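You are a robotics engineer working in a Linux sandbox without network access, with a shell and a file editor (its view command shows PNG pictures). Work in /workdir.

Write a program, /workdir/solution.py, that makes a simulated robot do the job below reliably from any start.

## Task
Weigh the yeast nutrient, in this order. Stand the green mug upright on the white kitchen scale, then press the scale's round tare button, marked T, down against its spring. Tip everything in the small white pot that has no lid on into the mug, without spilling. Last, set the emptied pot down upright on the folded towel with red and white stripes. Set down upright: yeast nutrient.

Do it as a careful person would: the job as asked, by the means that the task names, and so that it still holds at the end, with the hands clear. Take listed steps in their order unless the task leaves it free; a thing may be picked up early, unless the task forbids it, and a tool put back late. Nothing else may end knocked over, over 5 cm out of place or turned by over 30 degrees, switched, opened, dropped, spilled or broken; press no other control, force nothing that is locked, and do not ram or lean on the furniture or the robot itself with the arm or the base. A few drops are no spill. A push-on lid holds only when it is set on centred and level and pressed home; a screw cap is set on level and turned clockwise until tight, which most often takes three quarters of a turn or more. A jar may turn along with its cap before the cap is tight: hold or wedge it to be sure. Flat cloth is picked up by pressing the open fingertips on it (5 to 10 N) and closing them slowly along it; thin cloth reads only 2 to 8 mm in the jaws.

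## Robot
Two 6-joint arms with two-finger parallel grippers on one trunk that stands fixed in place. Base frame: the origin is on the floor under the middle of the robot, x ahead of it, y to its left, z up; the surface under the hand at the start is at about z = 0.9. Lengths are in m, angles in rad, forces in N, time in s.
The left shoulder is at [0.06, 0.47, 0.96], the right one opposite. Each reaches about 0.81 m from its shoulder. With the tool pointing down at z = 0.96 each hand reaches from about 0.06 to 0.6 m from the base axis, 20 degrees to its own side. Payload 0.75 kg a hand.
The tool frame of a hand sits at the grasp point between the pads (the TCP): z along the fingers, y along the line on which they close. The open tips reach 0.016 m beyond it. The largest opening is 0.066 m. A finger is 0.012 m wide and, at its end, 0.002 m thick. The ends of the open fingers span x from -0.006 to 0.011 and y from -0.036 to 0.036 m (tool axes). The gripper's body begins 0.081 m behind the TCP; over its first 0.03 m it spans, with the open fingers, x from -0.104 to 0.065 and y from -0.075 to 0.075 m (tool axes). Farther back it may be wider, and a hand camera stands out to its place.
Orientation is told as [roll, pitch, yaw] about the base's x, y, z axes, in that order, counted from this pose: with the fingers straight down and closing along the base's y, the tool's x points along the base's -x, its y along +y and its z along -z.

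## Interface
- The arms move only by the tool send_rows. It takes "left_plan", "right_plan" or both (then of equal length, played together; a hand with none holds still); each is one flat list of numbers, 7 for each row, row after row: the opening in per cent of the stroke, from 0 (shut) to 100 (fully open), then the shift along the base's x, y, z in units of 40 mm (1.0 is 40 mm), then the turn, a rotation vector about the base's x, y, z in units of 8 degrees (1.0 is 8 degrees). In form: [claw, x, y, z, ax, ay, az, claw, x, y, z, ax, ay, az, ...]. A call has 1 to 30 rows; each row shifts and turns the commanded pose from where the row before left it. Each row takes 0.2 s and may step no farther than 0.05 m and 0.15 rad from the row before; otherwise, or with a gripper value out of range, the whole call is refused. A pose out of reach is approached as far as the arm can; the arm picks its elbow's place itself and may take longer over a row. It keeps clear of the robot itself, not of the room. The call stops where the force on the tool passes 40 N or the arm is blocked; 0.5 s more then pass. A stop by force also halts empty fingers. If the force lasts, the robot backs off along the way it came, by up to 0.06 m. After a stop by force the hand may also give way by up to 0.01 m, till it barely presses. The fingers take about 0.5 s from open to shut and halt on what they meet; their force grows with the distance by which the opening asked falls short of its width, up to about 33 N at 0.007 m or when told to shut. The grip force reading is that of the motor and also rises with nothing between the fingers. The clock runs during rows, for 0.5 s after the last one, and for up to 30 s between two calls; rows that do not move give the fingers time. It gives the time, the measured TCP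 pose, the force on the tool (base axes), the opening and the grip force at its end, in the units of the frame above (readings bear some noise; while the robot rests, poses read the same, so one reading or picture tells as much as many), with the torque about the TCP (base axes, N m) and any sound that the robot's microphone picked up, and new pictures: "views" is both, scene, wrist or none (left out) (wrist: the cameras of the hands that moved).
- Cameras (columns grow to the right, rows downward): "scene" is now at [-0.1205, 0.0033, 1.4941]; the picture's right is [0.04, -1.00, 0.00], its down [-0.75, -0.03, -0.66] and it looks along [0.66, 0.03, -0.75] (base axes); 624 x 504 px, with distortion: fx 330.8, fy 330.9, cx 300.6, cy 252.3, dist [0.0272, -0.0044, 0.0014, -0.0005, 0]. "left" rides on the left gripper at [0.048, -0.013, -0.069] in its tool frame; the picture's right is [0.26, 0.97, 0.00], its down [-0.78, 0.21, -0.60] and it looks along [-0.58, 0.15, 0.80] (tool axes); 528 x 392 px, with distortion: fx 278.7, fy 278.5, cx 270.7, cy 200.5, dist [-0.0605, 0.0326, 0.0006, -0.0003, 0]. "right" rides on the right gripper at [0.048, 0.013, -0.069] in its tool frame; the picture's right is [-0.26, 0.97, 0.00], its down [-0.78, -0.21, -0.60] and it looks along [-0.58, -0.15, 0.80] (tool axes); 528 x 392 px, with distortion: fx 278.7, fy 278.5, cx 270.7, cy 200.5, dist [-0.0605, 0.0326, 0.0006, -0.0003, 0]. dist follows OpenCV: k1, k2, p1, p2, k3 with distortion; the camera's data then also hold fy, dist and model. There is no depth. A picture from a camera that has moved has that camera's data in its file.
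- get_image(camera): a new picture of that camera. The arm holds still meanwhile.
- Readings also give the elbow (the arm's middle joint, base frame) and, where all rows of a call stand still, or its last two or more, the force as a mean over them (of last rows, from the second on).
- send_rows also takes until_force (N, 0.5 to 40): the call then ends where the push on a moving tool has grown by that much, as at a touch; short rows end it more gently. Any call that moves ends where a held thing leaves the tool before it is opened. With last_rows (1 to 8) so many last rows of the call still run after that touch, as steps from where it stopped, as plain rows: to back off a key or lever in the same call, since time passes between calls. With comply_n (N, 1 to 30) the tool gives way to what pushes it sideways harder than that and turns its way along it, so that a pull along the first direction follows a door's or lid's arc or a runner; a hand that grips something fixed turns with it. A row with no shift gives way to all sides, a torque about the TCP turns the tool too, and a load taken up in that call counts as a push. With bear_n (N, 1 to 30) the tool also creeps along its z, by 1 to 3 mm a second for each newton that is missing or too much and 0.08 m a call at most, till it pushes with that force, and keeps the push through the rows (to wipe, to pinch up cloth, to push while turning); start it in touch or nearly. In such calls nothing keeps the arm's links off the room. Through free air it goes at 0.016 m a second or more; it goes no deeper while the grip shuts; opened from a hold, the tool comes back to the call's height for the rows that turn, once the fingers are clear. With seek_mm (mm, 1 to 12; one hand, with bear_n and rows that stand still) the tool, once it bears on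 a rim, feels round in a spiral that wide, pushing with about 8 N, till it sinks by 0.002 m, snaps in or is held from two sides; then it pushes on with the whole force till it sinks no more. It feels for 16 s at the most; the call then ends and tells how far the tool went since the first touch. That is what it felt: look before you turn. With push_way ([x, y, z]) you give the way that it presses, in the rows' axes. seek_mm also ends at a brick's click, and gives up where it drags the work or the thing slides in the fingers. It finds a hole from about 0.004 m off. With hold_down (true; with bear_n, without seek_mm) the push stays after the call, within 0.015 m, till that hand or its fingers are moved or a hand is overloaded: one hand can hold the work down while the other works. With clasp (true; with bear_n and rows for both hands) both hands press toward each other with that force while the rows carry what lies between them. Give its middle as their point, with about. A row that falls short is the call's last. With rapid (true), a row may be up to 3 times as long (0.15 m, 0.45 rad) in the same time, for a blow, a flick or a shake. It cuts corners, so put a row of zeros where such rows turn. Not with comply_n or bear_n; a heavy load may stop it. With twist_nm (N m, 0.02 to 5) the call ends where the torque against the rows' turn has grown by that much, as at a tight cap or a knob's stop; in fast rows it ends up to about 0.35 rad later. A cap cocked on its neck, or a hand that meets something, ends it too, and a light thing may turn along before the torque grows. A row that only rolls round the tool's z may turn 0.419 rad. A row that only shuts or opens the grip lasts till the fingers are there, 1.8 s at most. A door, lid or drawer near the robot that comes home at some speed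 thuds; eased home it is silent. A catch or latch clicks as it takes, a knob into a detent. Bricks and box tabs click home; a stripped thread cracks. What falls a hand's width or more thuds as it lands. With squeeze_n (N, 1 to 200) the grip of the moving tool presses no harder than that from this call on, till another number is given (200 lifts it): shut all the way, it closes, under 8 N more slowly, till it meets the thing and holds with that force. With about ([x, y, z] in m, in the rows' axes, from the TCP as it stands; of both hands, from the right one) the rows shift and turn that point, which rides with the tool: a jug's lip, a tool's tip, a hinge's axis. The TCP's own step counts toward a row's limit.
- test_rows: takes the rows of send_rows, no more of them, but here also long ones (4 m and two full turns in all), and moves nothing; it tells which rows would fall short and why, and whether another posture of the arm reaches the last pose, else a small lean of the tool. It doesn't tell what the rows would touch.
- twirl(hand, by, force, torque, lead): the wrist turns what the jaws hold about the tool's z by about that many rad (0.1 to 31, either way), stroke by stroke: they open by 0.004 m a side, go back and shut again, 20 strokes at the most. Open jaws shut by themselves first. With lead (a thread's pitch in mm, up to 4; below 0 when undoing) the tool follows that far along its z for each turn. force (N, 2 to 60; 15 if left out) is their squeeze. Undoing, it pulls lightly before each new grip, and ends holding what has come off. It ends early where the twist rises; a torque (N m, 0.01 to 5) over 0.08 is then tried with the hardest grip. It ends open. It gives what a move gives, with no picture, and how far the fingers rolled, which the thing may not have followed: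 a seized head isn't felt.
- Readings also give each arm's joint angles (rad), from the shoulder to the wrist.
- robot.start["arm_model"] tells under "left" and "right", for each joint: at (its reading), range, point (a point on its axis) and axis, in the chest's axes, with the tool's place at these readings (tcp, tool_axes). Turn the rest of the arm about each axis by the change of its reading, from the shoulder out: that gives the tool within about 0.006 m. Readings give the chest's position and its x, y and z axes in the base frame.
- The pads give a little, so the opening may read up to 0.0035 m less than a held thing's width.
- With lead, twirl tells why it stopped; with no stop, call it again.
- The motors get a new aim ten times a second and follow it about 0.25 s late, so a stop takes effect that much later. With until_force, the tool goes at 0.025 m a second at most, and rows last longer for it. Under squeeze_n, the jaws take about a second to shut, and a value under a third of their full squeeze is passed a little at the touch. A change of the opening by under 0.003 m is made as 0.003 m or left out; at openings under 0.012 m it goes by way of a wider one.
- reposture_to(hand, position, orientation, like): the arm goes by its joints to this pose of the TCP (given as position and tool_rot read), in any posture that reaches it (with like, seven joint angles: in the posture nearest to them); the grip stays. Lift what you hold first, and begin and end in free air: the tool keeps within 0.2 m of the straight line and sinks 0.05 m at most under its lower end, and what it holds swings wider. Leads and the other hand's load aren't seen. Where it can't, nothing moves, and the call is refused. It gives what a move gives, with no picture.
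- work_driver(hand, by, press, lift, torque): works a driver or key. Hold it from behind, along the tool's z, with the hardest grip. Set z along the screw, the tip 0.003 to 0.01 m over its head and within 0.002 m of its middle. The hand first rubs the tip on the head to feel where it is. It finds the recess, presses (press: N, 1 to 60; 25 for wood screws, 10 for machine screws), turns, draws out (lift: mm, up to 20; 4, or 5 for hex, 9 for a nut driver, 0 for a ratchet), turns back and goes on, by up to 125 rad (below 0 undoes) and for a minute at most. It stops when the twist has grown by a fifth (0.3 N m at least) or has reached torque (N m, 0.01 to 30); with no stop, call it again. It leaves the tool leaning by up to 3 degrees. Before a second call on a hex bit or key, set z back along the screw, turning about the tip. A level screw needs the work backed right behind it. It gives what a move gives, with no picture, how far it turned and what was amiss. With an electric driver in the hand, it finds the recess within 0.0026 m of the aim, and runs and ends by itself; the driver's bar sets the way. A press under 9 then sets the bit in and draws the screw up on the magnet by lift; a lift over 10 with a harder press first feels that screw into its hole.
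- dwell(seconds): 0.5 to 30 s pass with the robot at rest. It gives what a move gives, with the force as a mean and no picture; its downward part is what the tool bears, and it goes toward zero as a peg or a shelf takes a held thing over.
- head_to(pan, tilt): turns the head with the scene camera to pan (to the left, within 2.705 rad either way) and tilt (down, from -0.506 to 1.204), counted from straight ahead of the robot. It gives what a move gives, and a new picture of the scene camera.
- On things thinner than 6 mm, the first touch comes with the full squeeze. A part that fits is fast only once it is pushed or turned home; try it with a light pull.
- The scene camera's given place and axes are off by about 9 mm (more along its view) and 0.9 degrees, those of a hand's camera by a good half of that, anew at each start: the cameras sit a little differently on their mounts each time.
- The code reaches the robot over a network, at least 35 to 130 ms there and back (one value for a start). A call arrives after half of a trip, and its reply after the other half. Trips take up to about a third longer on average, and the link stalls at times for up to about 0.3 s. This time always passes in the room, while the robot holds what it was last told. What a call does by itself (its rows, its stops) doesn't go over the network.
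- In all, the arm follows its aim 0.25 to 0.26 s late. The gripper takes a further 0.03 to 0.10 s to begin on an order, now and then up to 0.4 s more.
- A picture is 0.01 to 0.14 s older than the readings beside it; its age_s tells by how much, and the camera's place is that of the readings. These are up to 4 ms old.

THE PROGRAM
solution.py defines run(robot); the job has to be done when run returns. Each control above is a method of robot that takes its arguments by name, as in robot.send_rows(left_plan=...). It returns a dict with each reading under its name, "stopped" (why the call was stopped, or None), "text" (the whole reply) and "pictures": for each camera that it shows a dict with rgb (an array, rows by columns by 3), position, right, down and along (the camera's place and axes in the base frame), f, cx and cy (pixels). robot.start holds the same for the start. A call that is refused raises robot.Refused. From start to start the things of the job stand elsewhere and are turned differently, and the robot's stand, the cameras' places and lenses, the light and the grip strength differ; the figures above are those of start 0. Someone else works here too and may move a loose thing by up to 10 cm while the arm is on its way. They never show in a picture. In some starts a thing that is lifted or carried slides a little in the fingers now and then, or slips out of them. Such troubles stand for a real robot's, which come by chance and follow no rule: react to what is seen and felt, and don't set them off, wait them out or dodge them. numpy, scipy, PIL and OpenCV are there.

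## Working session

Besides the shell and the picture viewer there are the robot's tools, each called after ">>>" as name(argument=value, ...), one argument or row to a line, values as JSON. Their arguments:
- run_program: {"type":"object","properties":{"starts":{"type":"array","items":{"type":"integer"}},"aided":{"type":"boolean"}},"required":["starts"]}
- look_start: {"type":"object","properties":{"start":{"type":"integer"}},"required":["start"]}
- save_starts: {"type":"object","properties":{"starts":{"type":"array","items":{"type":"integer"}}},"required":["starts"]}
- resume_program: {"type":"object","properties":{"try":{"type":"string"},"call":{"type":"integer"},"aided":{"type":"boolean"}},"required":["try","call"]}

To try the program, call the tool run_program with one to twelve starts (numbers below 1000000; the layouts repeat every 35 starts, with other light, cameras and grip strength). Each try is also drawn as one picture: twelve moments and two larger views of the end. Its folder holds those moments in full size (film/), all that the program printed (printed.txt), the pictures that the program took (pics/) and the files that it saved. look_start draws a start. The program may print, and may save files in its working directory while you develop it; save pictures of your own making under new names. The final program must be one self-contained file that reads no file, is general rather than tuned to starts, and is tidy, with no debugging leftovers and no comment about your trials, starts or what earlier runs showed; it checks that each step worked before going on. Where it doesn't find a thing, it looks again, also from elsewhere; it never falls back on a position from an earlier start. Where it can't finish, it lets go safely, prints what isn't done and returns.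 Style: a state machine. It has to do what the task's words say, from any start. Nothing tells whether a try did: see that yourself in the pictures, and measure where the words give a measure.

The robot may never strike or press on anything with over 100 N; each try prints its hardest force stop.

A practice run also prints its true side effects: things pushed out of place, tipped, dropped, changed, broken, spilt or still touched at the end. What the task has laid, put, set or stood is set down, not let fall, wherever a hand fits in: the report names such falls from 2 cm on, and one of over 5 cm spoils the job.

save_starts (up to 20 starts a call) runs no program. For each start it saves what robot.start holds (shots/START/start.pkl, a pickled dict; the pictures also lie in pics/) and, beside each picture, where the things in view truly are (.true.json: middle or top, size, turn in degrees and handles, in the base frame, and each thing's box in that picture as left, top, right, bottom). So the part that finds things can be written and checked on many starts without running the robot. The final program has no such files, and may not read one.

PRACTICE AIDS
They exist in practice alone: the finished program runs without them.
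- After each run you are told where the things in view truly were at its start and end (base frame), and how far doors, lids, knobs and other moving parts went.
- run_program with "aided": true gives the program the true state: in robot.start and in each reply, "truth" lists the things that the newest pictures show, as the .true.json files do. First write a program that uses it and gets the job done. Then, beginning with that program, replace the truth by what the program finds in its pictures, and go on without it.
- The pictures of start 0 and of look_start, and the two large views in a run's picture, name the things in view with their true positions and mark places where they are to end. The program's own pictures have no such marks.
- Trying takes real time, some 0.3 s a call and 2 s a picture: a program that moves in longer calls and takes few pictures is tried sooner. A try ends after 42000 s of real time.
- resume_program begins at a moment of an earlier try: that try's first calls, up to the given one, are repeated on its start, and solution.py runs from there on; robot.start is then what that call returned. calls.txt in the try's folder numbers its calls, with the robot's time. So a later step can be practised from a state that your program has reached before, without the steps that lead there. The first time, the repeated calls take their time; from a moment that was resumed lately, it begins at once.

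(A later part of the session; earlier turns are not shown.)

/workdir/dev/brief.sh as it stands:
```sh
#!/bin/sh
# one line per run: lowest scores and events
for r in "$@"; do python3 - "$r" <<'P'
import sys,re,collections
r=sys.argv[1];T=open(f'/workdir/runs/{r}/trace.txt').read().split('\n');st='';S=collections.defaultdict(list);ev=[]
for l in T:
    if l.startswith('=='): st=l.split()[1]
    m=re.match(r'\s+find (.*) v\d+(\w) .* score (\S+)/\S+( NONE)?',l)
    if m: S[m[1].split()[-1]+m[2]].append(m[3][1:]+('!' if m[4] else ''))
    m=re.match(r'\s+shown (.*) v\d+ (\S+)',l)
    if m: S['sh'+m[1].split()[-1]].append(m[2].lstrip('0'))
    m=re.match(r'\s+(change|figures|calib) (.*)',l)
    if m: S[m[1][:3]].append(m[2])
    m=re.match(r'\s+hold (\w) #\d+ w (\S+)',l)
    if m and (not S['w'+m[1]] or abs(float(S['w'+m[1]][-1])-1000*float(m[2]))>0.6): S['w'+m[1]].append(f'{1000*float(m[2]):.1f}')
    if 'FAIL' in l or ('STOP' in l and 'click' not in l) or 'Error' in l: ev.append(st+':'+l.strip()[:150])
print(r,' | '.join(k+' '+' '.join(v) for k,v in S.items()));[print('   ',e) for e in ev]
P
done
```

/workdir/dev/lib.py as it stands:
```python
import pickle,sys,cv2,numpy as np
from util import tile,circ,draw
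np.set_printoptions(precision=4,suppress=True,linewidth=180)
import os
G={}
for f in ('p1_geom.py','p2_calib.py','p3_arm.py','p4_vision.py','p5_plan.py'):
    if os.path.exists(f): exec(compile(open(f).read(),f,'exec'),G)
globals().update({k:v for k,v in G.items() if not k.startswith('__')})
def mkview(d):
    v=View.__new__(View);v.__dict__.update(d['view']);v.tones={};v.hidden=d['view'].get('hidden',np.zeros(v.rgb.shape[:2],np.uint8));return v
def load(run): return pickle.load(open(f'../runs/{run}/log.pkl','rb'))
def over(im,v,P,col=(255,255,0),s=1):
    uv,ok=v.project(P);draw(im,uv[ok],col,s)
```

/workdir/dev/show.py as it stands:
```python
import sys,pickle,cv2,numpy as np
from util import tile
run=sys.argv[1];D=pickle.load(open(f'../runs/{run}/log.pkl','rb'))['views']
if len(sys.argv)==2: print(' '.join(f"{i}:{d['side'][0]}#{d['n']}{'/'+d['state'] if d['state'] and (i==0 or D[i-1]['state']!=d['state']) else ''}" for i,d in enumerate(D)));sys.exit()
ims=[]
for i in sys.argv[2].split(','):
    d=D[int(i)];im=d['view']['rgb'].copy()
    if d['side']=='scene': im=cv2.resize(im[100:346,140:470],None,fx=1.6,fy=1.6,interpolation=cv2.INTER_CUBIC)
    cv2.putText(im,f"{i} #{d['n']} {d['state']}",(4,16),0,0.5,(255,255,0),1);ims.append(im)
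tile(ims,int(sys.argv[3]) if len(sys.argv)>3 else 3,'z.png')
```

>>> run_program(
  starts=[7,10,11,14,15,16,17,18,20,22],
  aided=true,
)

```text
start 7: the program ran to its end; ended at 293 s after 126 calls; force stops 0; side effects: none; picture: runs/014_start7/film.png
truly, at the start (base frame, m): mug middle [0.41, 0.278, 0.947], turned 86.0 degrees; kitchen scale pan top [0.448, 0.1, 0.918], turned -90.0 degrees; kitchen scale tare button middle [0.344, 0.045, 0.919], slid to -0.0 (shut 0.0, open 0.002); yeast nutrient pot middle [0.314, -0.172, 0.93], turned -156.0 degrees; folded tea towel middle [0.485, -0.217, 0.908], turned 72.0 degrees; tea towel middle [0.45, 0.532, 0.903], its own corners [[0.275, 0.634, 0.901], [0.278, 0.629, 0.903], [0.284, 0.631, 0.904], [0.289, 0.631, 0.906]], 26% lying open; induction plate heat dial middle [0.619, -0.45, 0.937], turned to 210.0 degrees (shut 210.0, open 0.0); measuring jug middle [0.7, 0.415, 0.972], turned -90.0 degrees
truly, at the end (base frame, m): mug middle [0.455, 0.116, 0.965], turned 66.0 degrees; kitchen scale pan top [0.448, 0.1, 0.918], turned -90.0 degrees; kitchen scale tare button middle [0.344, 0.045, 0.919], slid to -0.0 (shut 0.0, open 0.002); yeast nutrient pot middle [0.468, -0.225, 0.947], turned -171.0 degrees; folded tea towel middle [0.487, -0.216, 0.908], turned 72.0 degrees; tea towel middle [0.45, 0.532, 0.903], its own corners [[0.275, 0.634, 0.901], [0.278, 0.629, 0.903], [0.284, 0.631, 0.904], [0.289, 0.631, 0.906]], 26% lying open; induction plate heat dial middle [0.619, -0.45, 0.937], turned to 210.0 degrees (shut 210.0, open 0.0); measuring jug middle [0.7, 0.415, 0.972], turned -90.0 degrees
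truly, parts that move: kitchen scale tare button slides from 0 (shut) to 2 (open) mm: -0 at the start, -0 to 2 on the way, -0 at the end; induction plate heat dial turns from 210 (shut) to 0 (open) degrees: 210 at the start, 210 to 210 on the way, 210 at the end; kettle switch turns from 0 (shut) to 14 (open) degrees: 0 at the start, 0 to 0 on the way, 0 at the end; kettle lid turns from 0 (shut) to 82 (open) degrees: -0 at the start, -0 to -0 on the way, -0 at the end; narrow top drawer slides from 0 (shut) to 420 (open) mm: 0 at the start, 0 to 0 on the way, 0 at the end; narrow middle drawer slides from 0 (shut) to 420 (open) mm: 0 at the start, 0 to 0 on the way, 0 at the end
Done.

start 10: the program ran to its end; ended at 294 s after 133 calls; force stops 0; side effects: none; picture: runs/014_start10/film.png
truly, at the start (base frame, m): mug middle [0.5, 0.299, 0.947], turned 81.0 degrees; kitchen scale pan top [0.448, 0.1, 0.918], turned -90.0 degrees; kitchen scale tare button middle [0.344, 0.045, 0.919], slid to -0.0 (shut 0.0, open 0.002); yeast nutrient pot middle [0.333, -0.178, 0.93], turned 152.0 degrees; folded tea towel middle [0.504, -0.149, 0.908], turned -154.0 degrees; tea towel middle [0.45, 0.532, 0.903], its own corners [[0.275, 0.634, 0.901], [0.278, 0.629, 0.903], [0.284, 0.631, 0.904], [0.289, 0.631, 0.906]], 26% lying open; induction plate heat dial middle [0.619, -0.45, 0.937], turned to 210.0 degrees (shut 210.0, open 0.0); measuring jug middle [0.7, 0.415, 0.972], turned -90.0 degrees
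truly, at the end (base frame, m): mug middle [0.458, 0.117, 0.965], turned 59.0 degrees; kitchen scale pan top [0.448, 0.1, 0.918], turned -90.0 degrees; kitchen scale tare button middle [0.344, 0.045, 0.919], slid to -0.0 (shut 0.0, open 0.002); yeast nutrient pot middle [0.497, -0.162, 0.947], turned 142.0 degrees; folded tea towel middle [0.504, -0.149, 0.908], turned -154.0 degrees; tea towel middle [0.45, 0.532, 0.903], its own corners [[0.275, 0.634, 0.901], [0.278, 0.629, 0.903], [0.284, 0.631, 0.904], [0.289, 0.631, 0.906]], 26% lying open; induction plate heat dial middle [0.619, -0.45, 0.937], turned to 210.0 degrees (shut 210.0, open 0.0)
truly, parts that move: kitchen scale tare button slides from 0 (shut) to 2 (open) mm: -0 at the start, -0 to 2 on the way, -0 at the end; induction plate heat dial turns from 210 (shut) to 0 (open) degrees: 210 at the start, 210 to 210 on the way, 210 at the end; kettle switch turns from 0 (shut) to 14 (open) degrees: 0 at the start, 0 to 0 on the way, 0 at the end; narrow top drawer slides from 0 (shut) to 420 (open) mm: 0 at the start, 0 to 0 on the way, 0 at the end; kettle lid turns from 0 (shut) to 82 (open) degrees: -0 at the start, -0 to -0 on the way, -0 at the end; narrow middle drawer slides from 0 (shut) to 420 (open) mm: 0 at the start, 0 to 0 on the way, 0 at the end
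Done.

start 11: the program ran to its end; ended at 292 s after 131 calls; force stops 0; side effects: none; picture: runs/014_start11/film.png
truly, at the start (base frame, m): mug middle [0.53, 0.163, 0.947], turned -98.0 degrees; kitchen scale pan top [0.448, 0.0, 0.918], turned -90.0 degrees; kitchen scale tare button middle [0.344, -0.055, 0.919], slid to -0.0 (shut 0.0, open 0.002); yeast nutrient pot middle [0.374, -0.259, 0.93], turned 77.0 degrees; folded tea towel middle [0.54, -0.21, 0.908], turned -90.0 degrees; tea towel middle [0.45, 0.432, 0.903], its own corners [[0.275, 0.534, 0.901], [0.278, 0.529, 0.903], [0.284, 0.531, 0.904], [0.289, 0.531, 0.906]], 26% lying open; induction plate heat dial middle [0.619, -0.55, 0.937], turned to 210.0 degrees (shut 210.0, open 0.0)
truly, at the end (base frame, m): mug middle [0.437, -0.011, 0.965], turned -116.0 degrees; kitchen scale tare button middle [0.344, -0.055, 0.919], slid to -0.0 (shut 0.0, open 0.002); yeast nutrient pot middle [0.538, -0.207, 0.947], turned 82.0 degrees; folded tea towel middle [0.538, -0.211, 0.908], turned -90.0 degrees; tea towel middle [0.45, 0.432, 0.903], its own corners [[0.275, 0.534, 0.901], [0.278, 0.529, 0.903], [0.284, 0.531, 0.904], [0.289, 0.531, 0.906]], 26% lying open; induction plate heat dial middle [0.619, -0.55, 0.937], turned to 210.0 degrees (shut 210.0, open 0.0)
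truly, parts that move: kitchen scale tare button slides from 0 (shut) to 2 (open) mm: -0 at the start, -0 to 2 on the way, -0 at the end; induction plate heat dial turns from 210 (shut) to 0 (open) degrees: 210 at the start, 210 to 210 on the way, 210 at the end; kettle switch turns from 0 (shut) to 14 (open) degrees: 0 at the start, 0 to 0 on the way, 0 at the end; kettle lid turns from 0 (shut) to 82 (open) degrees: -0 at the start, -0 to -0 on the way, -0 at the end; narrow top drawer slides from 0 (shut) to 420 (open) mm: 0 at the start, 0 to 0 on the way, 0 at the end; narrow middle drawer slides from 0 (shut) to 420 (open) mm: 0 at the start, 0 to 0 on the way, 0 at the end
Done.

start 14: the program ran to its end; ended at 285 s after 131 calls; force stops 0; side effects: none; picture: runs/014_start14/film.png
truly, at the start (base frame, m): mug middle [0.402, 0.192, 0.947], turned -75.0 degrees; kitchen scale pan top [0.448, 0.0, 0.918], turned -90.0 degrees; kitchen scale tare button middle [0.344, -0.055, 0.919], slid to -0.0 (shut 0.0, open 0.002); yeast nutrient pot middle [0.361, -0.182, 0.93], turned 117.0 degrees; folded tea towel middle [0.54, -0.21, 0.908], turned -90.0 degrees; tea towel middle [0.45, 0.432, 0.903], its own corners [[0.275, 0.534, 0.901], [0.278, 0.529, 0.903], [0.284, 0.531, 0.904], [0.289, 0.531, 0.906]], 26% lying open; induction plate heat dial middle [0.619, -0.55, 0.937], turned to 210.0 degrees (shut 210.0, open 0.0)
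truly, at the end (base frame, m): mug middle [0.447, -0.016, 0.965], turned -90.0 degrees; kitchen scale tare button middle [0.344, -0.055, 0.919], slid to -0.0 (shut 0.0, open 0.002); yeast nutrient pot middle [0.534, -0.203, 0.947], turned 105.0 degrees; folded tea towel middle [0.54, -0.21, 0.908], turned -90.0 degrees; tea towel middle [0.45, 0.432, 0.903], its own corners [[0.275, 0.534, 0.901], [0.278, 0.529, 0.903], [0.284, 0.531, 0.904], [0.289, 0.531, 0.906]], 26% lying open; induction plate heat dial middle [0.619, -0.55, 0.937], turned to 210.0 degrees (shut 210.0, open 0.0)
truly, parts that move: kitchen scale tare button slides from 0 (shut) to 2 (open) mm: -0 at the start, -0 to 2 on the way, -0 at the end; induction plate heat dial turns from 210 (shut) to 0 (open) degrees: 210 at the start, 210 to 210 on the way, 210 at the end; kettle switch turns from 0 (shut) to 14 (open) degrees: 0 at the start, 0 to 0 on the way, 0 at the end; kettle lid turns from 0 (shut) to 82 (open) degrees: -0 at the start, -0 to -0 on the way, -0 at the end; narrow top drawer slides from 0 (shut) to 420 (open) mm: 0 at the start, 0 to 0 on the way, 0 at the end; narrow middle drawer slides from 0 (shut) to 420 (open) mm: 0 at the start, 0 to 0 on the way, 0 at the end
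Done.

start 15: the program ran to its end; ended at 326 s after 146 calls; force stops 0; side effects: none; picture: runs/014_start15/film.png
truly, at the start (base frame, m): mug middle [0.475, 0.277, 0.947], turned -144.0 degrees; kitchen scale pan top [0.448, 0.05, 0.918], turned -90.0 degrees; kitchen scale tare button middle [0.344, -0.005, 0.919], slid to -0.0 (shut 0.0, open 0.002); yeast nutrient pot middle [0.294, -0.183, 0.93], turned 97.0 degrees; folded tea towel middle [0.54, -0.16, 0.908], turned -90.0 degrees; tea towel middle [0.45, 0.482, 0.903], its own corners [[0.275, 0.584, 0.901], [0.278, 0.579, 0.903], [0.284, 0.581, 0.904], [0.289, 0.581, 0.906]], 26% lying open; induction plate heat dial middle [0.619, -0.5, 0.937], turned to 210.0 degrees (shut 210.0, open 0.0)
truly, at the end (base frame, m): mug middle [0.427, 0.046, 0.965], turned -165.0 degrees; kitchen scale tare button middle [0.344, -0.005, 0.919], slid to -0.0 (shut 0.0, open 0.002); yeast nutrient pot middle [0.543, -0.161, 0.947], turned 87.0 degrees; folded tea towel middle [0.54, -0.16, 0.908], turned -90.0 degrees; tea towel middle [0.45, 0.482, 0.903], its own corners [[0.275, 0.584, 0.901], [0.278, 0.579, 0.903], [0.284, 0.581, 0.904], [0.289, 0.581, 0.906]], 26% lying open; induction plate heat dial middle [0.619, -0.5, 0.937], turned to 210.0 degrees (shut 210.0, open 0.0)
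truly, parts that move: kitchen scale tare button slides from 0 (shut) to 2 (open) mm: -0 at the start, -0 to 2 on the way, -0 at the end; induction plate heat dial turns from 210 (shut) to 0 (open) degrees: 210 at the start, 210 to 210 on the way, 210 at the end; kettle switch turns from 0 (shut) to 14 (open) degrees: 0 at the start, 0 to 0 on the way, 0 at the end; kettle lid turns from 0 (shut) to 82 (open) degrees: -0 at the start, -0 to -0 on the way, -0 at the end; narrow top drawer slides from 0 (shut) to 420 (open) mm: 0 at the start, 0 to 0 on the way, 0 at the end; narrow middle drawer slides from 0 (shut) to 420 (open) mm: 0 at the start, 0 to 0 on the way, 0 at the end
take_pot: the open white pot has gone from its place
Done.

start 16: the program ran to its end; ended at 298 s after 129 calls; force stops 0; side effects: none; picture: runs/014_start16/film.png
truly, at the start (base frame, m): mug middle [0.368, 0.246, 0.947], turned 179.0 degrees; kitchen scale pan top [0.448, 0.1, 0.918], turned -90.0 degrees; kitchen scale tare button middle [0.344, 0.045, 0.919], slid to -0.0 (shut 0.0, open 0.002); yeast nutrient pot middle [0.328, -0.197, 0.93], turned 61.0 degrees; folded tea towel middle [0.489, -0.169, 0.908], turned -166.0 degrees; tea towel middle [0.45, 0.532, 0.903], its own corners [[0.275, 0.634, 0.901], [0.278, 0.629, 0.903], [0.284, 0.631, 0.904], [0.289, 0.631, 0.906]], 26% lying open; induction plate heat dial middle [0.619, -0.45, 0.937], turned to 210.0 degrees (shut 210.0, open 0.0); measuring jug middle [0.7, 0.415, 0.972], turned -90.0 degrees
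truly, at the end (base frame, m): mug middle [0.426, 0.105, 0.965], turned 172.0 degrees; kitchen scale tare button middle [0.344, 0.045, 0.919], slid to -0.0 (shut 0.0, open 0.002); yeast nutrient pot middle [0.462, -0.173, 0.947], turned 56.0 degrees; folded tea towel middle [0.491, -0.168, 0.908], turned -166.0 degrees; tea towel middle [0.45, 0.532, 0.903], its own corners [[0.275, 0.634, 0.901], [0.278, 0.629, 0.903], [0.284, 0.631, 0.904], [0.289, 0.631, 0.906]], 26% lying open; induction plate heat dial middle [0.619, -0.45, 0.937], turned to 210.0 degrees (shut 210.0, open 0.0); measuring jug middle [0.7, 0.415, 0.972], turned -90.0 degrees
truly, parts that move: kitchen scale tare button slides from 0 (shut) to 2 (open) mm: -0 at the start, -0 to 2 on the way, -0 at the end; induction plate heat dial turns from 210 (shut) to 0 (open) degrees: 210 at the start, 210 to 210 on the way, 210 at the end; kettle switch turns from 0 (shut) to 14 (open) degrees: 0 at the start, 0 to 0 on the way, 0 at the end; kettle lid turns from 0 (shut) to 82 (open) degrees: -0 at the start, -0 to -0 on the way, -0 at the end; narrow top drawer slides from 0 (shut) to 420 (open) mm: 0 at the start, 0 to 0 on the way, 0 at the end; narrow middle drawer slides from 0 (shut) to 420 (open) mm: 0 at the start, 0 to 0 on the way, 0 at the end
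Done.

start 17: the program ran to its end; ended at 307 s after 137 calls; force stops 0; side effects: none; picture: runs/014_start17/film.png
truly, at the start (base frame, m): mug middle [0.479, 0.167, 0.947], turned -149.0 degrees; kitchen scale pan top [0.498, 0.0, 0.918], turned -90.0 degrees; kitchen scale tare button middle [0.394, -0.055, 0.919], slid to -0.0 (shut 0.0, open 0.002); yeast nutrient pot middle [0.4, -0.203, 0.93], turned -54.0 degrees; folded tea towel middle [0.608, -0.206, 0.908], turned -4.0 degrees; tea towel middle [0.5, 0.432, 0.903], its own corners [[0.325, 0.534, 0.901], [0.328, 0.529, 0.903], [0.334, 0.531, 0.904], [0.339, 0.531, 0.906]], 26% lying open; induction plate heat dial middle [0.669, -0.55, 0.937], turned to 210.0 degrees (shut 210.0, open 0.0)
truly, at the end (base frame, m): mug middle [0.483, -0.007, 0.965], turned -164.0 degrees; kitchen scale pan top [0.498, 0.0, 0.918], turned -90.0 degrees; kitchen scale tare button middle [0.394, -0.055, 0.919], slid to -0.0 (shut 0.0, open 0.002); yeast nutrient pot middle [0.611, -0.211, 0.947], turned -67.0 degrees; folded tea towel middle [0.608, -0.206, 0.908], turned -4.0 degrees; tea towel middle [0.5, 0.432, 0.903], its own corners [[0.325, 0.534, 0.901], [0.328, 0.529, 0.903], [0.334, 0.531, 0.904], [0.339, 0.531, 0.906]], 26% lying open; induction plate heat dial middle [0.669, -0.55, 0.937], turned to 210.0 degrees (shut 210.0, open 0.0)
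truly, parts that move: kitchen scale tare button slides from 0 (shut) to 2 (open) mm: -0 at the start, -0 to 2 on the way, -0 at the end; induction plate heat dial turns from 210 (shut) to 0 (open) degrees: 210 at the start, 210 to 210 on the way, 210 at the end; kettle switch turns from 0 (shut) to 14 (open) degrees: 0 at the start, 0 to 0 on the way, 0 at the end; narrow top drawer slides from 0 (shut) to 420 (open) mm: 0 at the start, 0 to 0 on the way, 0 at the end; kettle lid turns from 0 (shut) to 82 (open) degrees: -0 at the start, -0 to -0 on the way, -0 at the end; narrow middle drawer slides from 0 (shut) to 420 (open) mm: 0 at the start, 0 to 0 on the way, 0 at the end
take_mug: the green mug has gone from its place
Done.

start 18: the program ran to its end; ended at 290 s after 132 calls; force stops 0; side effects: none; picture: runs/014_start18/film.png
truly, at the start (base frame, m): mug middle [0.53, 0.27, 0.947], turned 118.0 degrees; kitchen scale pan top [0.498, 0.05, 0.918], turned -90.0 degrees; kitchen scale tare button middle [0.394, -0.005, 0.919], slid to -0.0 (shut 0.0, open 0.002); yeast nutrient pot middle [0.308, -0.025, 0.93], turned 170.0 degrees; folded tea towel middle [0.477, -0.175, 0.908], turned -162.0 degrees; tea towel middle [0.5, 0.482, 0.903], its own corners [[0.325, 0.584, 0.901], [0.328, 0.579, 0.903], [0.334, 0.581, 0.904], [0.339, 0.581, 0.906]], 26% lying open; induction plate heat dial middle [0.669, -0.5, 0.937], turned to 210.0 degrees (shut 210.0, open 0.0)
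truly, at the end (base frame, m): mug middle [0.492, 0.069, 0.965], turned 98.0 degrees; kitchen scale tare button middle [0.394, -0.005, 0.919], slid to -0.0 (shut 0.0, open 0.002); yeast nutrient pot middle [0.474, -0.185, 0.947], turned 144.0 degrees; folded tea towel middle [0.477, -0.175, 0.908], turned -162.0 degrees; tea towel middle [0.5, 0.482, 0.903], its own corners [[0.325, 0.584, 0.901], [0.328, 0.579, 0.903], [0.334, 0.581, 0.904], [0.339, 0.581, 0.906]], 26% lying open; induction plate heat dial middle [0.669, -0.5, 0.937], turned to 210.0 degrees (shut 210.0, open 0.0)
truly, parts that move: kitchen scale tare button slides from 0 (shut) to 2 (open) mm: -0 at the start, -0 to 2 on the way, -0 at the end; induction plate heat dial turns from 210 (shut) to 0 (open) degrees: 210 at the start, 210 to 210 on the way, 210 at the end; kettle switch turns from 0 (shut) to 14 (open) degrees: 0 at the start, 0 to 0 on the way, 0 at the end; narrow top drawer slides from 0 (shut) to 420 (open) mm: 0 at the start, 0 to 0 on the way, 0 at the end; kettle lid turns from 0 (shut) to 82 (open) degrees: -0 at the start, -0 to -0 on the way, -0 at the end; narrow middle drawer slides from 0 (shut) to 420 (open) mm: 0 at the start, 0 to 0 on the way, 0 at the end
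Done.

start 20: the program ran to its end; ended at 299 s after 130 calls; force stops 0; side effects: none; picture: runs/014_start20/film.png
truly, at the start (base frame, m): mug middle [0.474, 0.203, 0.947], turned 29.0 degrees; kitchen scale pan top [0.548, 0.0, 0.918], turned -90.0 degrees; kitchen scale tare button middle [0.444, -0.055, 0.919], slid to -0.0 (shut 0.0, open 0.002); yeast nutrient pot middle [0.472, -0.188, 0.93], turned 174.0 degrees; folded tea towel middle [0.657, -0.209, 0.908], turned 71.0 degrees; tea towel middle [0.55, 0.432, 0.903], its own corners [[0.375, 0.534, 0.901], [0.378, 0.529, 0.903], [0.384, 0.531, 0.904], [0.389, 0.531, 0.906]], 26% lying open
truly, at the end (base frame, m): mug middle [0.56, 0.006, 0.965], turned 14.0 degrees; kitchen scale tare button middle [0.444, -0.055, 0.919], slid to -0.0 (shut 0.0, open 0.002); yeast nutrient pot middle [0.654, -0.215, 0.947], turned 163.0 degrees; folded tea towel middle [0.657, -0.209, 0.908], turned 71.0 degrees; tea towel middle [0.55, 0.432, 0.903], its own corners [[0.375, 0.534, 0.901], [0.378, 0.529, 0.903], [0.384, 0.531, 0.904], [0.389, 0.531, 0.906]], 26% lying open
truly, parts that move: kitchen scale tare button slides from 0 (shut) to 2 (open) mm: -0 at the start, -0 to 2 on the way, -0 at the end; narrow top drawer slides from 0 (shut) to 420 (open) mm: 0 at the start, 0 to 0 on the way, 0 at the end; induction plate heat dial turns from 210 (shut) to 0 (open) degrees: 210 at the start, 210 to 210 on the way, 210 at the end; kettle switch turns from 0 (shut) to 14 (open) degrees: 0 at the start, 0 to 0 on the way, 0 at the end; kettle lid turns from 0 (shut) to 82 (open) degrees: -0 at the start, -0 to -0 on the way, -0 at the end; narrow middle drawer slides from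 0 (shut) to 420 (open) mm: 0 at the start, 0 to 0 on the way, 0 at the end
Done.

start 22: the program ran to its end; ended at 938 s after 450 calls; force stops 0; side effects: none; picture: runs/014_start22/film.png
truly, at the start (base frame, m): mug middle [0.531, 0.205, 0.947], turned -7.0 degrees; kitchen scale pan top [0.548, 0.0, 0.918], turned -90.0 degrees; kitchen scale tare button middle [0.444, -0.055, 0.919], slid to -0.0 (shut 0.0, open 0.002); yeast nutrient pot middle [0.457, -0.303, 0.93], turned 58.0 degrees; folded tea towel middle [0.653, -0.203, 0.908], turned -103.0 degrees; tea towel middle [0.55, 0.432, 0.903], its own corners [[0.375, 0.534, 0.901], [0.378, 0.529, 0.903], [0.384, 0.531, 0.904], [0.389, 0.531, 0.906]], 26% lying open
truly, at the end (base frame, m): mug middle [0.563, -0.011, 0.965], turned -29.0 degrees; kitchen scale pan top [0.548, 0.0, 0.918], turned -90.0 degrees; kitchen scale tare button middle [0.444, -0.055, 0.919], slid to -0.0 (shut 0.0, open 0.002); yeast nutrient pot middle [0.658, -0.19, 0.947], turned 60.0 degrees; folded tea towel middle [0.653, -0.203, 0.908], turned -103.0 degrees; tea towel middle [0.55, 0.432, 0.903], its own corners [[0.375, 0.534, 0.901], [0.378, 0.529, 0.903], [0.384, 0.531, 0.904], [0.389, 0.531, 0.906]], 26% lying open
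truly, parts that move: kitchen scale tare button slides from 0 (shut) to 2 (open) mm: -0 at the start, -0 to 2 on the way, -0 at the end; narrow top drawer slides from 0 (shut) to 420 (open) mm: 0 at the start, 0 to 0 on the way, 0 at the end; induction plate heat dial turns from 210 (shut) to 0 (open) degrees: 210 at the start, 210 to 210 on the way, 210 at the end; kettle switch turns from 0 (shut) to 14 (open) degrees: 0 at the start, 0 to 0 on the way, 0 at the end; kettle lid turns from 0 (shut) to 82 (open) degrees: -0 at the start, -0 to -0 on the way, -0 at the end; narrow middle drawer slides from 0 (shut) to 420 (open) mm: 0 at the start, 0 to 0 on the way, 0 at the end
review: no upright open white pot is to be seen
take_pot: no upright open white pot is to be seen
take_pot: no upright open white pot is to be seen
take_pot: no upright open white pot is to be seen
take_pot: no upright open white pot is to be seen
take_pot: no upright open white pot is to be seen
take_pot: no upright open white pot is to be seen
take_pot: no upright open white pot is to be seen
Not done: set the pot down on the striped towel
```

```bash
cd /workdir/dev; for s in 7 10 11 14 15 16 17 18 20; do ./brief.sh 014_start$s | sed 's/| scales.*| mugl/| mugl/'; done; sed -n '/== review/,$p' ../runs/014_start22/trace.txt | grep -v " line " | head -8 | cut -c1-140; python3 show.py 014_start22 | grep -o "[0-9]*:s#[0-9]*/review.\{60\}"; python3 - <<'E'
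from lib import *
for s in (7,10,11,14,15,16,17,18,20,22):
    D=load(f'014_start{s}');out={'left':[],'right':[]}
    for d in D['views']:
        if d['side']=='scene' or d['state'] not in({'left':('take_mug','stand_mug'),'right':('take_pot','pour','stand_pot')}[d['side']]): continue
        if not (0.002<d['width']<0.02 or 0.036<d['width']<0.052): continue
        for t in d['truth']:
            if t['name']=={'left':'mug','right':'yeast nutrient pot'}[d['side']]:
                p=(np.array(t['centre'])-d['tcp'])@d['tool']*1000;out[d['side']].append(f"({p[0]:.0f},{p[2]:.0f} t{t['tilt']})")
    print(s,'mug',*out['left'],'| pot',*out['right'])
E
```

```text
014_start7 cal 0.00018 31 [5, 5] | mugl .68 .69 .73 .74 .70 .73 | shmug .62 .69 | wl 5.6 | potr .96 .95 .63 .67 .82 | buttonr .94 .94 | fig 1 28.5 | towels .54 .70 .52 | shpot .50 .42 | wr 45.8 43.9 | cha 0.06 0.89
014_start10 cal 0.00023 28 [5, 5] | mugl .73 .72 .68 .70 .65 .69 | shmug .63 .74 | wl 5.8 | potr .94 .94 .54 .72 .84 | buttonr .94 .94 | fig 1 29.0 | towels .62 .71 .50 | shpot .86 .57 | wr 45.1 | cha 0.08 0.85
014_start11 cal 0.00019 29 [5, 5] | mugl .73 .68 .71 .72 .68 .71 | shmug .63 .50 | wl 6.3 | potr .91 .91 .59 .77 .85 | buttonr .91 .93 | fig 1 28.5 | towels .61 .58 .57 | shpot .83 .46 | wr 45.8 | cha 0.12 0.89
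014_start14 cal 0.00022 30 [5, 5] | mugl .75 .77 .60 .58 .57 .56 | shmug .68 .69 | wl 7.0 | potr .94 .94 .63 .74 .84 | buttonr .93 .94 | fig 1 28.5 | towels .64 .60 .60 | shpot .50 .49 | wr 46.0 44.0 | cha 0.1 0.85
014_start15 cal 0.00017 31 [5, 5] | mugl .69 .60 .65 .67 .64 .66 | shmug .56 .48 | wl 5.0 | potr .95 .96 .46 .94 .62 .66 .88 | buttonr .95 .94 | fig 1 28.5 | towels .58 .58 .67 .55 | shpot .46 .42 .40 | wr 45.7 | cha 0.12 0.87
    take_pot:FAIL the open white pot has gone from its place
014_start16 cal 0.00019 30 [5, 5] | mugl .57 .62 .58 .58 .55 .58 | shmug .54 .74 | wl 5.1 | potr .96 .95 .73 .77 .88 | buttonr .95 .94 | fig 1 28.5 | towels .70 .72 .62 | shpot .50 .54 | wr 45.7 44.0 42.6 41.8 | cha 0.1 0.91
014_start17 cal 0.00019 32 [5, 5] | mugl .70 .68 .67 .69 .71 .69 .72 | shmug -0.04 .59 .45 | wl 7.3 6.3 | potr .95 .94 .65 .61 .82 | buttonr .96 .95 | fig 1 29.0 | towels .64 .70 .58 | shpot .74 .41 | wr 45.7 | cha 0.11 0.91
    take_mug:FAIL the green mug has gone from its place
014_start18 cal 0.0002 28 [5, 5] | mugl .68 .67 .58 .57 .54 .57 | shmug .62 .67 | wl 5.9 | potr .95 .95 .64 .80 .90 | buttonr .94 .95 | fig 1 28.5 | towels .62 .68 .49 | shpot .55 .45 | wr 45.9 | cha 0.09 0.86
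014_start20 cal 0.00021 29 [5, 5] | mugl .76 .72 .71 .68 .67 .70 | shmug .70 .56 | wl 8.2 | potr .94 .94 .79 .55 .87 | buttonr .97 .96 | fig 1 28.5 | towels .54 .67 .54 | shpot .61 .40 | wr 46.2 | cha 0.11 0.76
== review #124 t=279.3
    find striped towel v47s [ 0.65 -0.19  0.9 ] yaw 81 d [ 170. -190.] score 0.55/0.27
    find open white pot v49r [ 0.6045 -0.058   0.9   ] yaw 0 d [10.  6.] score 0.38/0.21 NONE
    find open white pot v49r [ 0.5575 -0.0645  0.918 ] yaw 0 d [-37.   -0.5] score 0.34/0.19 NONE
    find open white pot v49r [ 0.5585 -0.064   0.917 ] yaw 0 d [-36.   0.] score 0.35/0.17 NONE
    find open white pot v51r [ 0.603  -0.0585  0.9   ] yaw 0 d [9.  5.5] score 0.35/0.21 NONE
    find open white pot v51r [ 0.584 -0.061  0.918] yaw 0 d [-10.   3.] score 0.30/0.26 NONE
    find open white pot v51r [ 0.5575 -0.0635  0.917 ] yaw 0 d [-36.5   0.5] score 0.31/0.21 NONE
47:s#127/review 48:s#128 49:r#130 50:s#133 51:r#135 52:l#137 53:l#139 54:r#
7 mug (19,24 t0) (19,28 t3) (21,43 t3) | pot (7,-3 t0) (6,-3 t0) (10,-7 t11) (9,-6 t162) (10,-6 t11) (14,-6 t12)
10 mug (25,21 t0) (25,22 t0) (22,23 t0) | pot (2,-3 t0) (3,-2 t0) (1,-3 t11) (2,-3 t157) (1,-3 t11) (1,-5 t0)
11 mug (9,32 t0) (8,33 t2) (11,32 t2) | pot (2,1 t0) (1,2 t0) (7,3 t14) (7,5 t153) (6,4 t14) (8,5 t10)
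14 mug (10,30 t1) (12,30 t2) (12,31 t2) | pot (2,2 t0) (2,1 t0) (2,-2 t11) (7,-6 t158) (5,-5 t9) (7,-3 t2)
15 mug (30,20 t0) (31,21 t1) (31,21 t1) | pot (8,-11 t0) (8,-10 t0) (5,-10 t11) (5,-11 t158) (5,-11 t11) (7,-13 t0)
16 mug (27,23 t0) (27,23 t1) (27,23 t1) | pot (4,-2 t0) (4,-3 t0) (3,-2 t11) (7,-6 t157) (7,-9 t12) (9,-13 t11)
17 mug (39,18 t1) (37,22 t4) (36,24 t4) | pot (-1,6 t0) (-0,5 t0) (-0,4 t11) (1,4 t158) (-0,4 t11) (-1,5 t0)
18 mug (29,23 t0) (30,23 t1) (30,24 t1) | pot (2,3 t0) (2,3 t0) (0,2 t11) (2,3 t158) (0,2 t11) (-0,1 t0)
20 mug (25,33 t0) (25,33 t0) (24,33 t0) | pot (1,1 t0) (2,2 t0) (1,1 t11) (1,1 t158) (3,1 t12) (0,2 t1)
22 mug (18,42 t1) (16,45 t3) (16,44 t3) | pot (-4,6 t0) (-3,6 t0) (-2,4 t12) (-0,5 t158) (-2,5 t11) (-2,5 t1)
```

```bash
cd /workdir; ls; ls dev; cat dev/build.sh; wc -l dev/p*.py; cat dev/p6_job.py
```

```text
__pycache__
dev
pics
runs
shots
solution.py
start0
a1.py
a2.py
a3.py
a4.py
a5.py
a6.py
a7.py
a8.py
ba.py
ba_004_start0.pkl
ba_004_start35.pkl
ba_004_start70.pkl
brief.sh
build.sh
core0.py
crop.py
design.py
e1.py
e2.py
e3.py
e4.py
e5.py
e6.py
ed.py
final.py
gauge.py
gt_004_start0.pkl
gt_004_start35.pkl
gt_004_start70.pkl
inhand.py
lay.py
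lib.py
multi.py
p1_geom.py
p2_calib.py
p3_arm.py
p4_vision.py
p5_plan.py
p6_job.py
p6_old.py
plot.py
sheet.py
sheet0.png
sheet1.png
sheet2.png
sheet3.png
show.py
t1.py
t10.py
t11.py
t12.py
t13.py
t2.py
t3.py
t4.py
t5.py
t6.py
t7.py
t8.py
t9.py
t_cal.py
util.py
wrap.py
z.png
z1.png
z2.png
z3.png
zoom.py
#!/bin/sh
cd /workdir/dev
cat p1_geom.py p2_calib.py p3_arm.py p4_vision.py p5_plan.py p6_job.py > final.py
if [ "$1" = final ]; then cp final.py ../solution.py; else cat final.py wrap.py > ../solution.py; fi
python3 -m py_compile ../solution.py && wc -l final.py
  232 dev/p1_geom.py
   89 dev/p2_calib.py
  193 dev/p3_arm.py
  250 dev/p4_vision.py
  110 dev/p5_plan.py
  350 dev/p6_job.py
  370 dev/p6_old.py
   15 dev/plot.py
 1609 total
# ---------------------------------------------------------------- the job

class Job:
    """The state machine: each state does one step, checks it and names the next state.

    After a failure it clears the hands and goes on with the first goal that isn't reached.
    """

    GOALS = {"arms": ("calibrate", "calibrate the arms"),
             "scale": ("survey", "find the scale"),
             "mug": ("take_mug", "stand the green mug on the scale"),
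             "tare": ("tare", "press the tare button"),
             "pour": ("take_pot", "tip the pot into the mug"),
             "pot": ("take_pot", "set the pot down on the striped towel")}
    TRIES = 8

    POSTURES = [[0.3, -0.4, 1.9, 0.1, 1.2, -1.3], [1.2, 0.6, 0.7, -1.1, 1.5, -1.1], [0.9, 0.0, 1.6, 1.0, 0.6, 0.2],
                [1.0, 0.2, 1.3, -0.4, 1.4, 1.7], [0.3, 0.2, 1.3, 0.9, 1.5, 1.6]]
    MORE_POSTURES = [[0.8, 0.5, 0.8, -0.2, 1.4, -1.8], [1.2, -0.1, 1.8, -1.2, 1.3, -1.3],
                     [1.0, 0.5, 0.8, -0.7, 1.9, 1.1]]
    WORKTOP = np.array([0.48, 0.0, COUNTER]), (0.3, 0.5)
    RIGHT_HALF = np.array([0.42, -0.15, COUNTER]), (0.24, 0.3)

    def __init__(self, robot):
        self.robot = robot
        self.troubles = Failure, robot.Refused
        self.left, self.right = self.arms = Arm(robot, "left"), Arm(robot, "right")
        self.calibration = Calibration()
        self.scene_error = np.zeros(3)
        self.scale = self.towel = self.mug = self.pinch_side = self.zero = None
        self.done = set()
        self.visits = Counter()

    def run(self):
        state = self.pending()
        while state and self.visits[state] < self.TRIES:
            self.visits[state] += 1
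            try:
                state = getattr(self, state)()
            except self.troubles as trouble:
                print(f"{state}: {trouble}")
                self.clear_hands()
                state = self.pending()
        self.clear_hands()
        missing = [text for goal, (_, text) in self.GOALS.items() if goal not in self.done]
        print("Not done: " + "; ".join(missing) if missing else "Done.")

    def pending(self):
        return next((state for goal, (state, _) in self.GOALS.items() if goal not in self.done), None)

    def clear_hands(self):
        """Puts back whatever is still held and takes the hands away."""
        for arm in self.arms:
            for action in (arm.put_back, arm.release, arm.park):
                for _ in range(3):
                    try:
                        action()
                        break
                    except self.troubles as trouble:
                        print(f"clearing the hands: {trouble}")

    @property
    def pan(self):
        return self.scale.place + SCALE.HEIGHT * UP

    # -- looking

    def scene(self):
        view = View(self.robot.get_image(camera="scene")["pictures"]["scene"])
        view.place -= self.scene_error
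        for arm in self.arms:
            arm.hide_in(view)
        return view

    def look(self, arm):
        view = arm.look()
        for other in self.arms:
            if other is not arm:
                other.hide_in(view)
        return view

    def look_from(self, arm, pose):
        posture = arm.solve(*pose)
        if np.abs(arm.posture - posture).max() > 0.05:
            if arm.tcp[2] < 1.05:
                arm.rise(1.08)
            arm.opening = arm.STROKE
            arm.swing(posture)
        return self.look(arm)

    def watch(self):
        """The left hand's picture of the scale."""
        return self.look_from(self.left, watchpoint(self.left, self.scale))

    def lookouts(self):
        """Pictures of the counter: from the head, then with the hands away, then from the hands."""
        yield self.scene()
        for arm in self.arms:
            arm.park()
        yield self.scene()
        for arm in self.arms:
            for x, y in ((0.35, 0.3), (0.5, 0.25), (0.38, 0.08)):
                yield self.look_from(arm, viewpoint(arm, np.array([x, -arm.chain.sign * y, COUNTER]), 0.32, 80))
            arm.park()

    def locate(self, thing):
        """The pose of a flat thing on the counter."""
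        for view in self.lookouts():
            found = thing.find(view, *self.WORKTOP)
            if found:
                return found
        raise Failure(f"the {thing.name} is not to be seen")

    def locate_vessel(self, arm, thing, area):
        """Looks down on each place that may hold the mug or the pot till one does; gives it and both pictures."""
        for view in self.lookouts():
            for guess in thing.candidates(view, *area, 4)[:2]:
                if guess.score > thing.sure and apart(guess.place, arm.chain.shoulder) < 0.72:
                    above = self.look_from(arm, viewpoint(arm, guess.place + 0.05 * UP, 0.22, thing.steepest))
                    found = self.standing(thing, above, guess.place, 0.04)
                    if found and found.score > thing.certain:
                        return found.place, (view, above)
        raise Failure(f"no upright {thing.name} is to be seen")

    def standing(self, thing, view, near, reach):
        """The best fit of a thing near a place, on the surface that lies there: counter, scale or towel."""
        blocks = [SCALE.block(self.scale)] + ([TOWEL.block(self.towel)] if self.towel else [])
        fits = []
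        for height in [0.0] + [block.height for block in blocks if beside(near, block) < reach]:
            found = thing.find(view, at_height(near, COUNTER + height), reach)
            if found and height == max([block.height for block in blocks if beside(found.place, block) <= 0] + [0.0]):
                fits.append(found)
        return max(fits, key=lambda found: found.score, default=None)

    def scale_moved(self, view, tolerance):
        """Whether a picture shows the scale elsewhere; if so, that is its place from now on."""
        found = SCALE.find(view, self.scale.place, 0.1, self.scale.yaw)
        moved = found is not None and apart(found.place, self.scale.place) > tolerance
        if moved:
            self.scale = found
        return moved

    def check_mug(self, view):
        """Measures the mug on the pan."""
        found = MUG.find(view, self.pan, 0.06)
        if found is None or apart(found.place, self.pan) > 0.035:
            self.done -= {"mug"} if "pour" in self.done else {"mug", "tare"}
            raise Failure("the mug doesn't stand on the middle of the pan")
        self.mug = found.place

    def display(self):
        ink = SCALE.ink(self.watch(), self.scale)
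        if ink is None:
            raise Failure("the display is out of sight")
        return ink

    def approach(self, arm, thing, place, grasp, opening, stations):
        """Brings the open fingers round a thing by way of two stations, each given as (back, up).

        It sees at every stop that the thing is still there, and gives its place as last measured.
        """
        def station(back, up):
            tcp, tool = grasp(place)
            return tcp - back * tool[:, 2] + up * UP, tool

        arm.opening = opening
        arm.swing(arm.solve(*station(*stations[0])))
        if not thing.shown(self.look(arm), place):
            raise Failure(f"the {thing.name} has gone from its place")
        arm.reach(*station(*stations[1]))
        found = thing.find(self.look(arm), place, 0.03)
        if found is None or apart(found.place, place) > 0.012:
            raise Failure(f"the {thing.name} has gone from its place")
        place = found.place
        tcp, tool = station(0.0, 0.0)
        arm.reach(tcp, tool, 0.01)
        if np.linalg.norm(arm.tcp - tcp) > 0.006 or not thing.shown(self.look(arm), place):
            arm.line(*station(*stations[1]), 0.01)
            raise Failure(f"the {thing.name} is not between the fingers")
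        return place

    # -- states

    def calibrate(self):
        """Finds how far the arms and their cameras truly lie from their readings."""
        self.robot.head_to(pan=0.0, tilt=0.8)
        for arm in self.arms:
            for posture in self.POSTURES if self.visits["calibrate"] % 2 else self.MORE_POSTURES:
                arm.swing(np.array(posture))
                self.calibration.add(arm, arm.look())
            arm.swing(arm.home)
        if min(self.calibration.linked(arm) for arm in self.arms) < 5 or self.calibration.solve() > 0.0006:
            raise Failure("the hands' pictures of the counter don't agree")
        self.done.add("arms")
        return "survey"

    def survey(self):
        """Measures the scale from close by, which also corrects the head's camera."""
        self.scale = self.locate(SCALE)
        close = SCALE.find(self.watch(), self.scale.place, 0.06, self.scale.yaw)
        if close is None:
            raise Failure("the hand's camera doesn't see the scale")
        self.scale = close
        self.left.park()
        far = SCALE.find(self.scene(), close.place, 0.06, close.yaw)
        if far:
            self.scene_error += far.place - close.place
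        self.done.add("scale")
        return "take_mug"

    def take_mug(self):
        """Pinches the rim on the side away from the handle, and lifts the mug just above the pan's level."""
        arm = self.left
        mug, views = self.locate_vessel(arm, MUG, self.WORKTOP)
        handle = sum(MUG.handle(view, mug) for view in views)
        toward = bearing(mug - arm.chain.shoulder)
        self.pinch_side = min((1, -1), key=lambda side: handle[
            np.abs(wrap(MUG.YAWS - toward - side * rad(100))) < rad(50)].max())
        self.mug = self.approach(arm, MUG, mug, lambda at: rim_pinches(arm.chain, at, self.pan, self.pinch_side)[0],
                                 0.03, ((0.09, 0.0), (0.045, 0.0)))
        arm.take(Hold(MUG, (0.002, 0.018), 3.0, 0.028, arm.tcp, arm.tool))
        arm.line(arm.hold.origin + (self.pan[2] + 0.018 - self.mug[2]) * UP, pace=0.01)
        arm.check_hold()
        return "stand_mug"

    def stand_mug(self):
        arm = self.left
        for _ in range(3):
            tcp, tool = rim_pinches(arm.chain, self.mug, self.pan, self.pinch_side)[1]
            arm.line(tcp + 0.018 * UP, tool)
            arm.check_hold()
            if not self.scale_moved(self.scene(), 0.02):
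                break
        arm.lower(tcp, tool)
        arm.release()
        view = self.watch()
        self.scale_moved(view, 0.004)
        self.check_mug(view)
        self.done.add("mug")
        return self.pending()

    def tare(self):
        """Presses the button with the shut fingertips till it has clicked, and reads the display."""
        arm = self.right
        pot, _ = self.locate_vessel(arm, POT, self.RIGHT_HALF)
        self.check_mug(self.watch())
        button = SCALE.point(self.scale, SCALE.BUTTON)
        tcp, tool = button_press(arm.chain, button, MUG.blocks(self.mug) + [Block(pot, POT.RADIUS, POT.HEIGHT)])
        arm.opening = 0.0
        arm.swing(arm.solve(tcp - 0.12 * tool[:, 2], tool))
        for back, reach in ((0.08, 0.025), (0.035, 0.01)):
            arm.reach(tcp - back * tool[:, 2], tool)
            found = BUTTON.find(self.look(arm), button, reach)
            if found is None:
                raise Failure("the tare button is not to be seen")
            tcp, button = tcp + found.place - button, found.place
        arm.reach(tcp + 0.007 * UP, tool, 0.01, 0.0015)
        for depth in np.arange(0.004, 0.04, 0.004):
            clicked = "click" in arm.heard
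            arm.line(tcp - depth * UP, tool, 0.005, free=False)
            if clicked or apart(arm.tcp, tcp) > 0.007:
                break
        arm.line(tcp + 0.02 * UP, tool, 0.01, free=False)
        arm.line(tcp - 0.12 * tool[:, 2], tool)
        self.zero = self.display()
        if SCALE.figures(self.zero) != 1:
            raise Failure("the display doesn't show zero")
        self.done.add("tare")
        return "take_pot"

    def take_pot(self):
        arm = self.right
        arm.park()
        self.towel = self.locate(TOWEL)
        pot, _ = self.locate_vessel(arm, POT, self.RIGHT_HALF)
        blocks = MUG.blocks(self.mug) + [SCALE.block(self.scale), TOWEL.block(self.towel)]
        self.approach(arm, POT, pot, lambda at: pot_grasp(arm.chain, at, blocks), arm.STROKE,
                      ((0.07, 0.04), (0.055, 0.0)))
        arm.take(Hold(POT, (0.036, 0.052), 0.5, arm.STROKE, arm.tcp, arm.tool), squeeze_n=15)
        arm.line(arm.hold.origin + 0.03 * UP, pace=0.01)
        arm.check_hold()
        return "stand_pot" if "pour" in self.done else "pour"

    def pour(self):
        """Rolls the pot over the mug and rocks it there till the scale gains no more."""
        arm = self.right
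        for _ in range(3):
            aimed_at, path = self.mug, pour_path(arm.chain, self.mug)
            arm.rise(path[0][0][2])
            arm.reach(*path[0])
            arm.check_hold()
            self.check_mug(self.watch())
            if apart(self.mug, aimed_at) < 0.004:
                break
        postures = [arm.solve(*pose) for pose in path]
        try:
            arm.follow([q for a, b in zip(postures, postures[1:]) for q in ((a + b) / 2, b)])
            self.robot.dwell(seconds=2.0)
            reading = self.display()
            for _ in range(4):
                arm.check_hold()
                arm.follow(postures[-2:-6:-1] + postures[-4:])
                self.robot.dwell(seconds=1.5)
                previous, reading = reading, self.display()
                if SCALE.change(reading, previous) < 0.4:
                    break
        finally:
            reached = int(np.abs(postures - arm.posture).sum(1).argmin())
            arm.follow(postures[reached::-1])
        arm.check_hold()
        if SCALE.change(reading, self.zero) < 0.4:
            raise Failure("the scale shows no gain")
        self.done.add("pour")
        return "stand_pot"

    def stand_pot(self):
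        arm = self.right
        self.left.park()
        blocks = MUG.blocks(self.mug) + [SCALE.block(self.scale)]
        arm.rise(self.mug[2] + MUG.HEIGHT + POT_GRIP)
        for _ in range(3):
            aimed_at = self.towel.place
            tcp, tool = pot_grasp(arm.chain, aimed_at + TOWEL.HEIGHT * UP, blocks)
            arm.line(at_height(tcp, arm.tcp[2]), tool)
            arm.line(tcp + 0.025 * UP, tool)
            arm.check_hold()
            self.towel = TOWEL.find(self.scene(), aimed_at, 0.12)
            if self.towel is None:
                raise Failure("the towel has gone from its place")
            if apart(self.towel.place, aimed_at) < 0.025:
                break
        arm.lower(tcp, tool)
        arm.release()
        return "review"

    def review(self):
        """Sees that the pot and the mug stand as they should."""
        self.right.park()
        self.towel = self.locate(TOWEL)
        pot, _ = self.locate_vessel(self.right, POT, self.RIGHT_HALF)
        if apart(pot, self.towel.place) > 0.04:
            raise Failure("the pot doesn't stand on the middle of the towel")
        self.done.add("pot")
        self.right.park()
        self.check_mug(self.watch())
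        return None


def run(robot):
    Job(robot).run()
```

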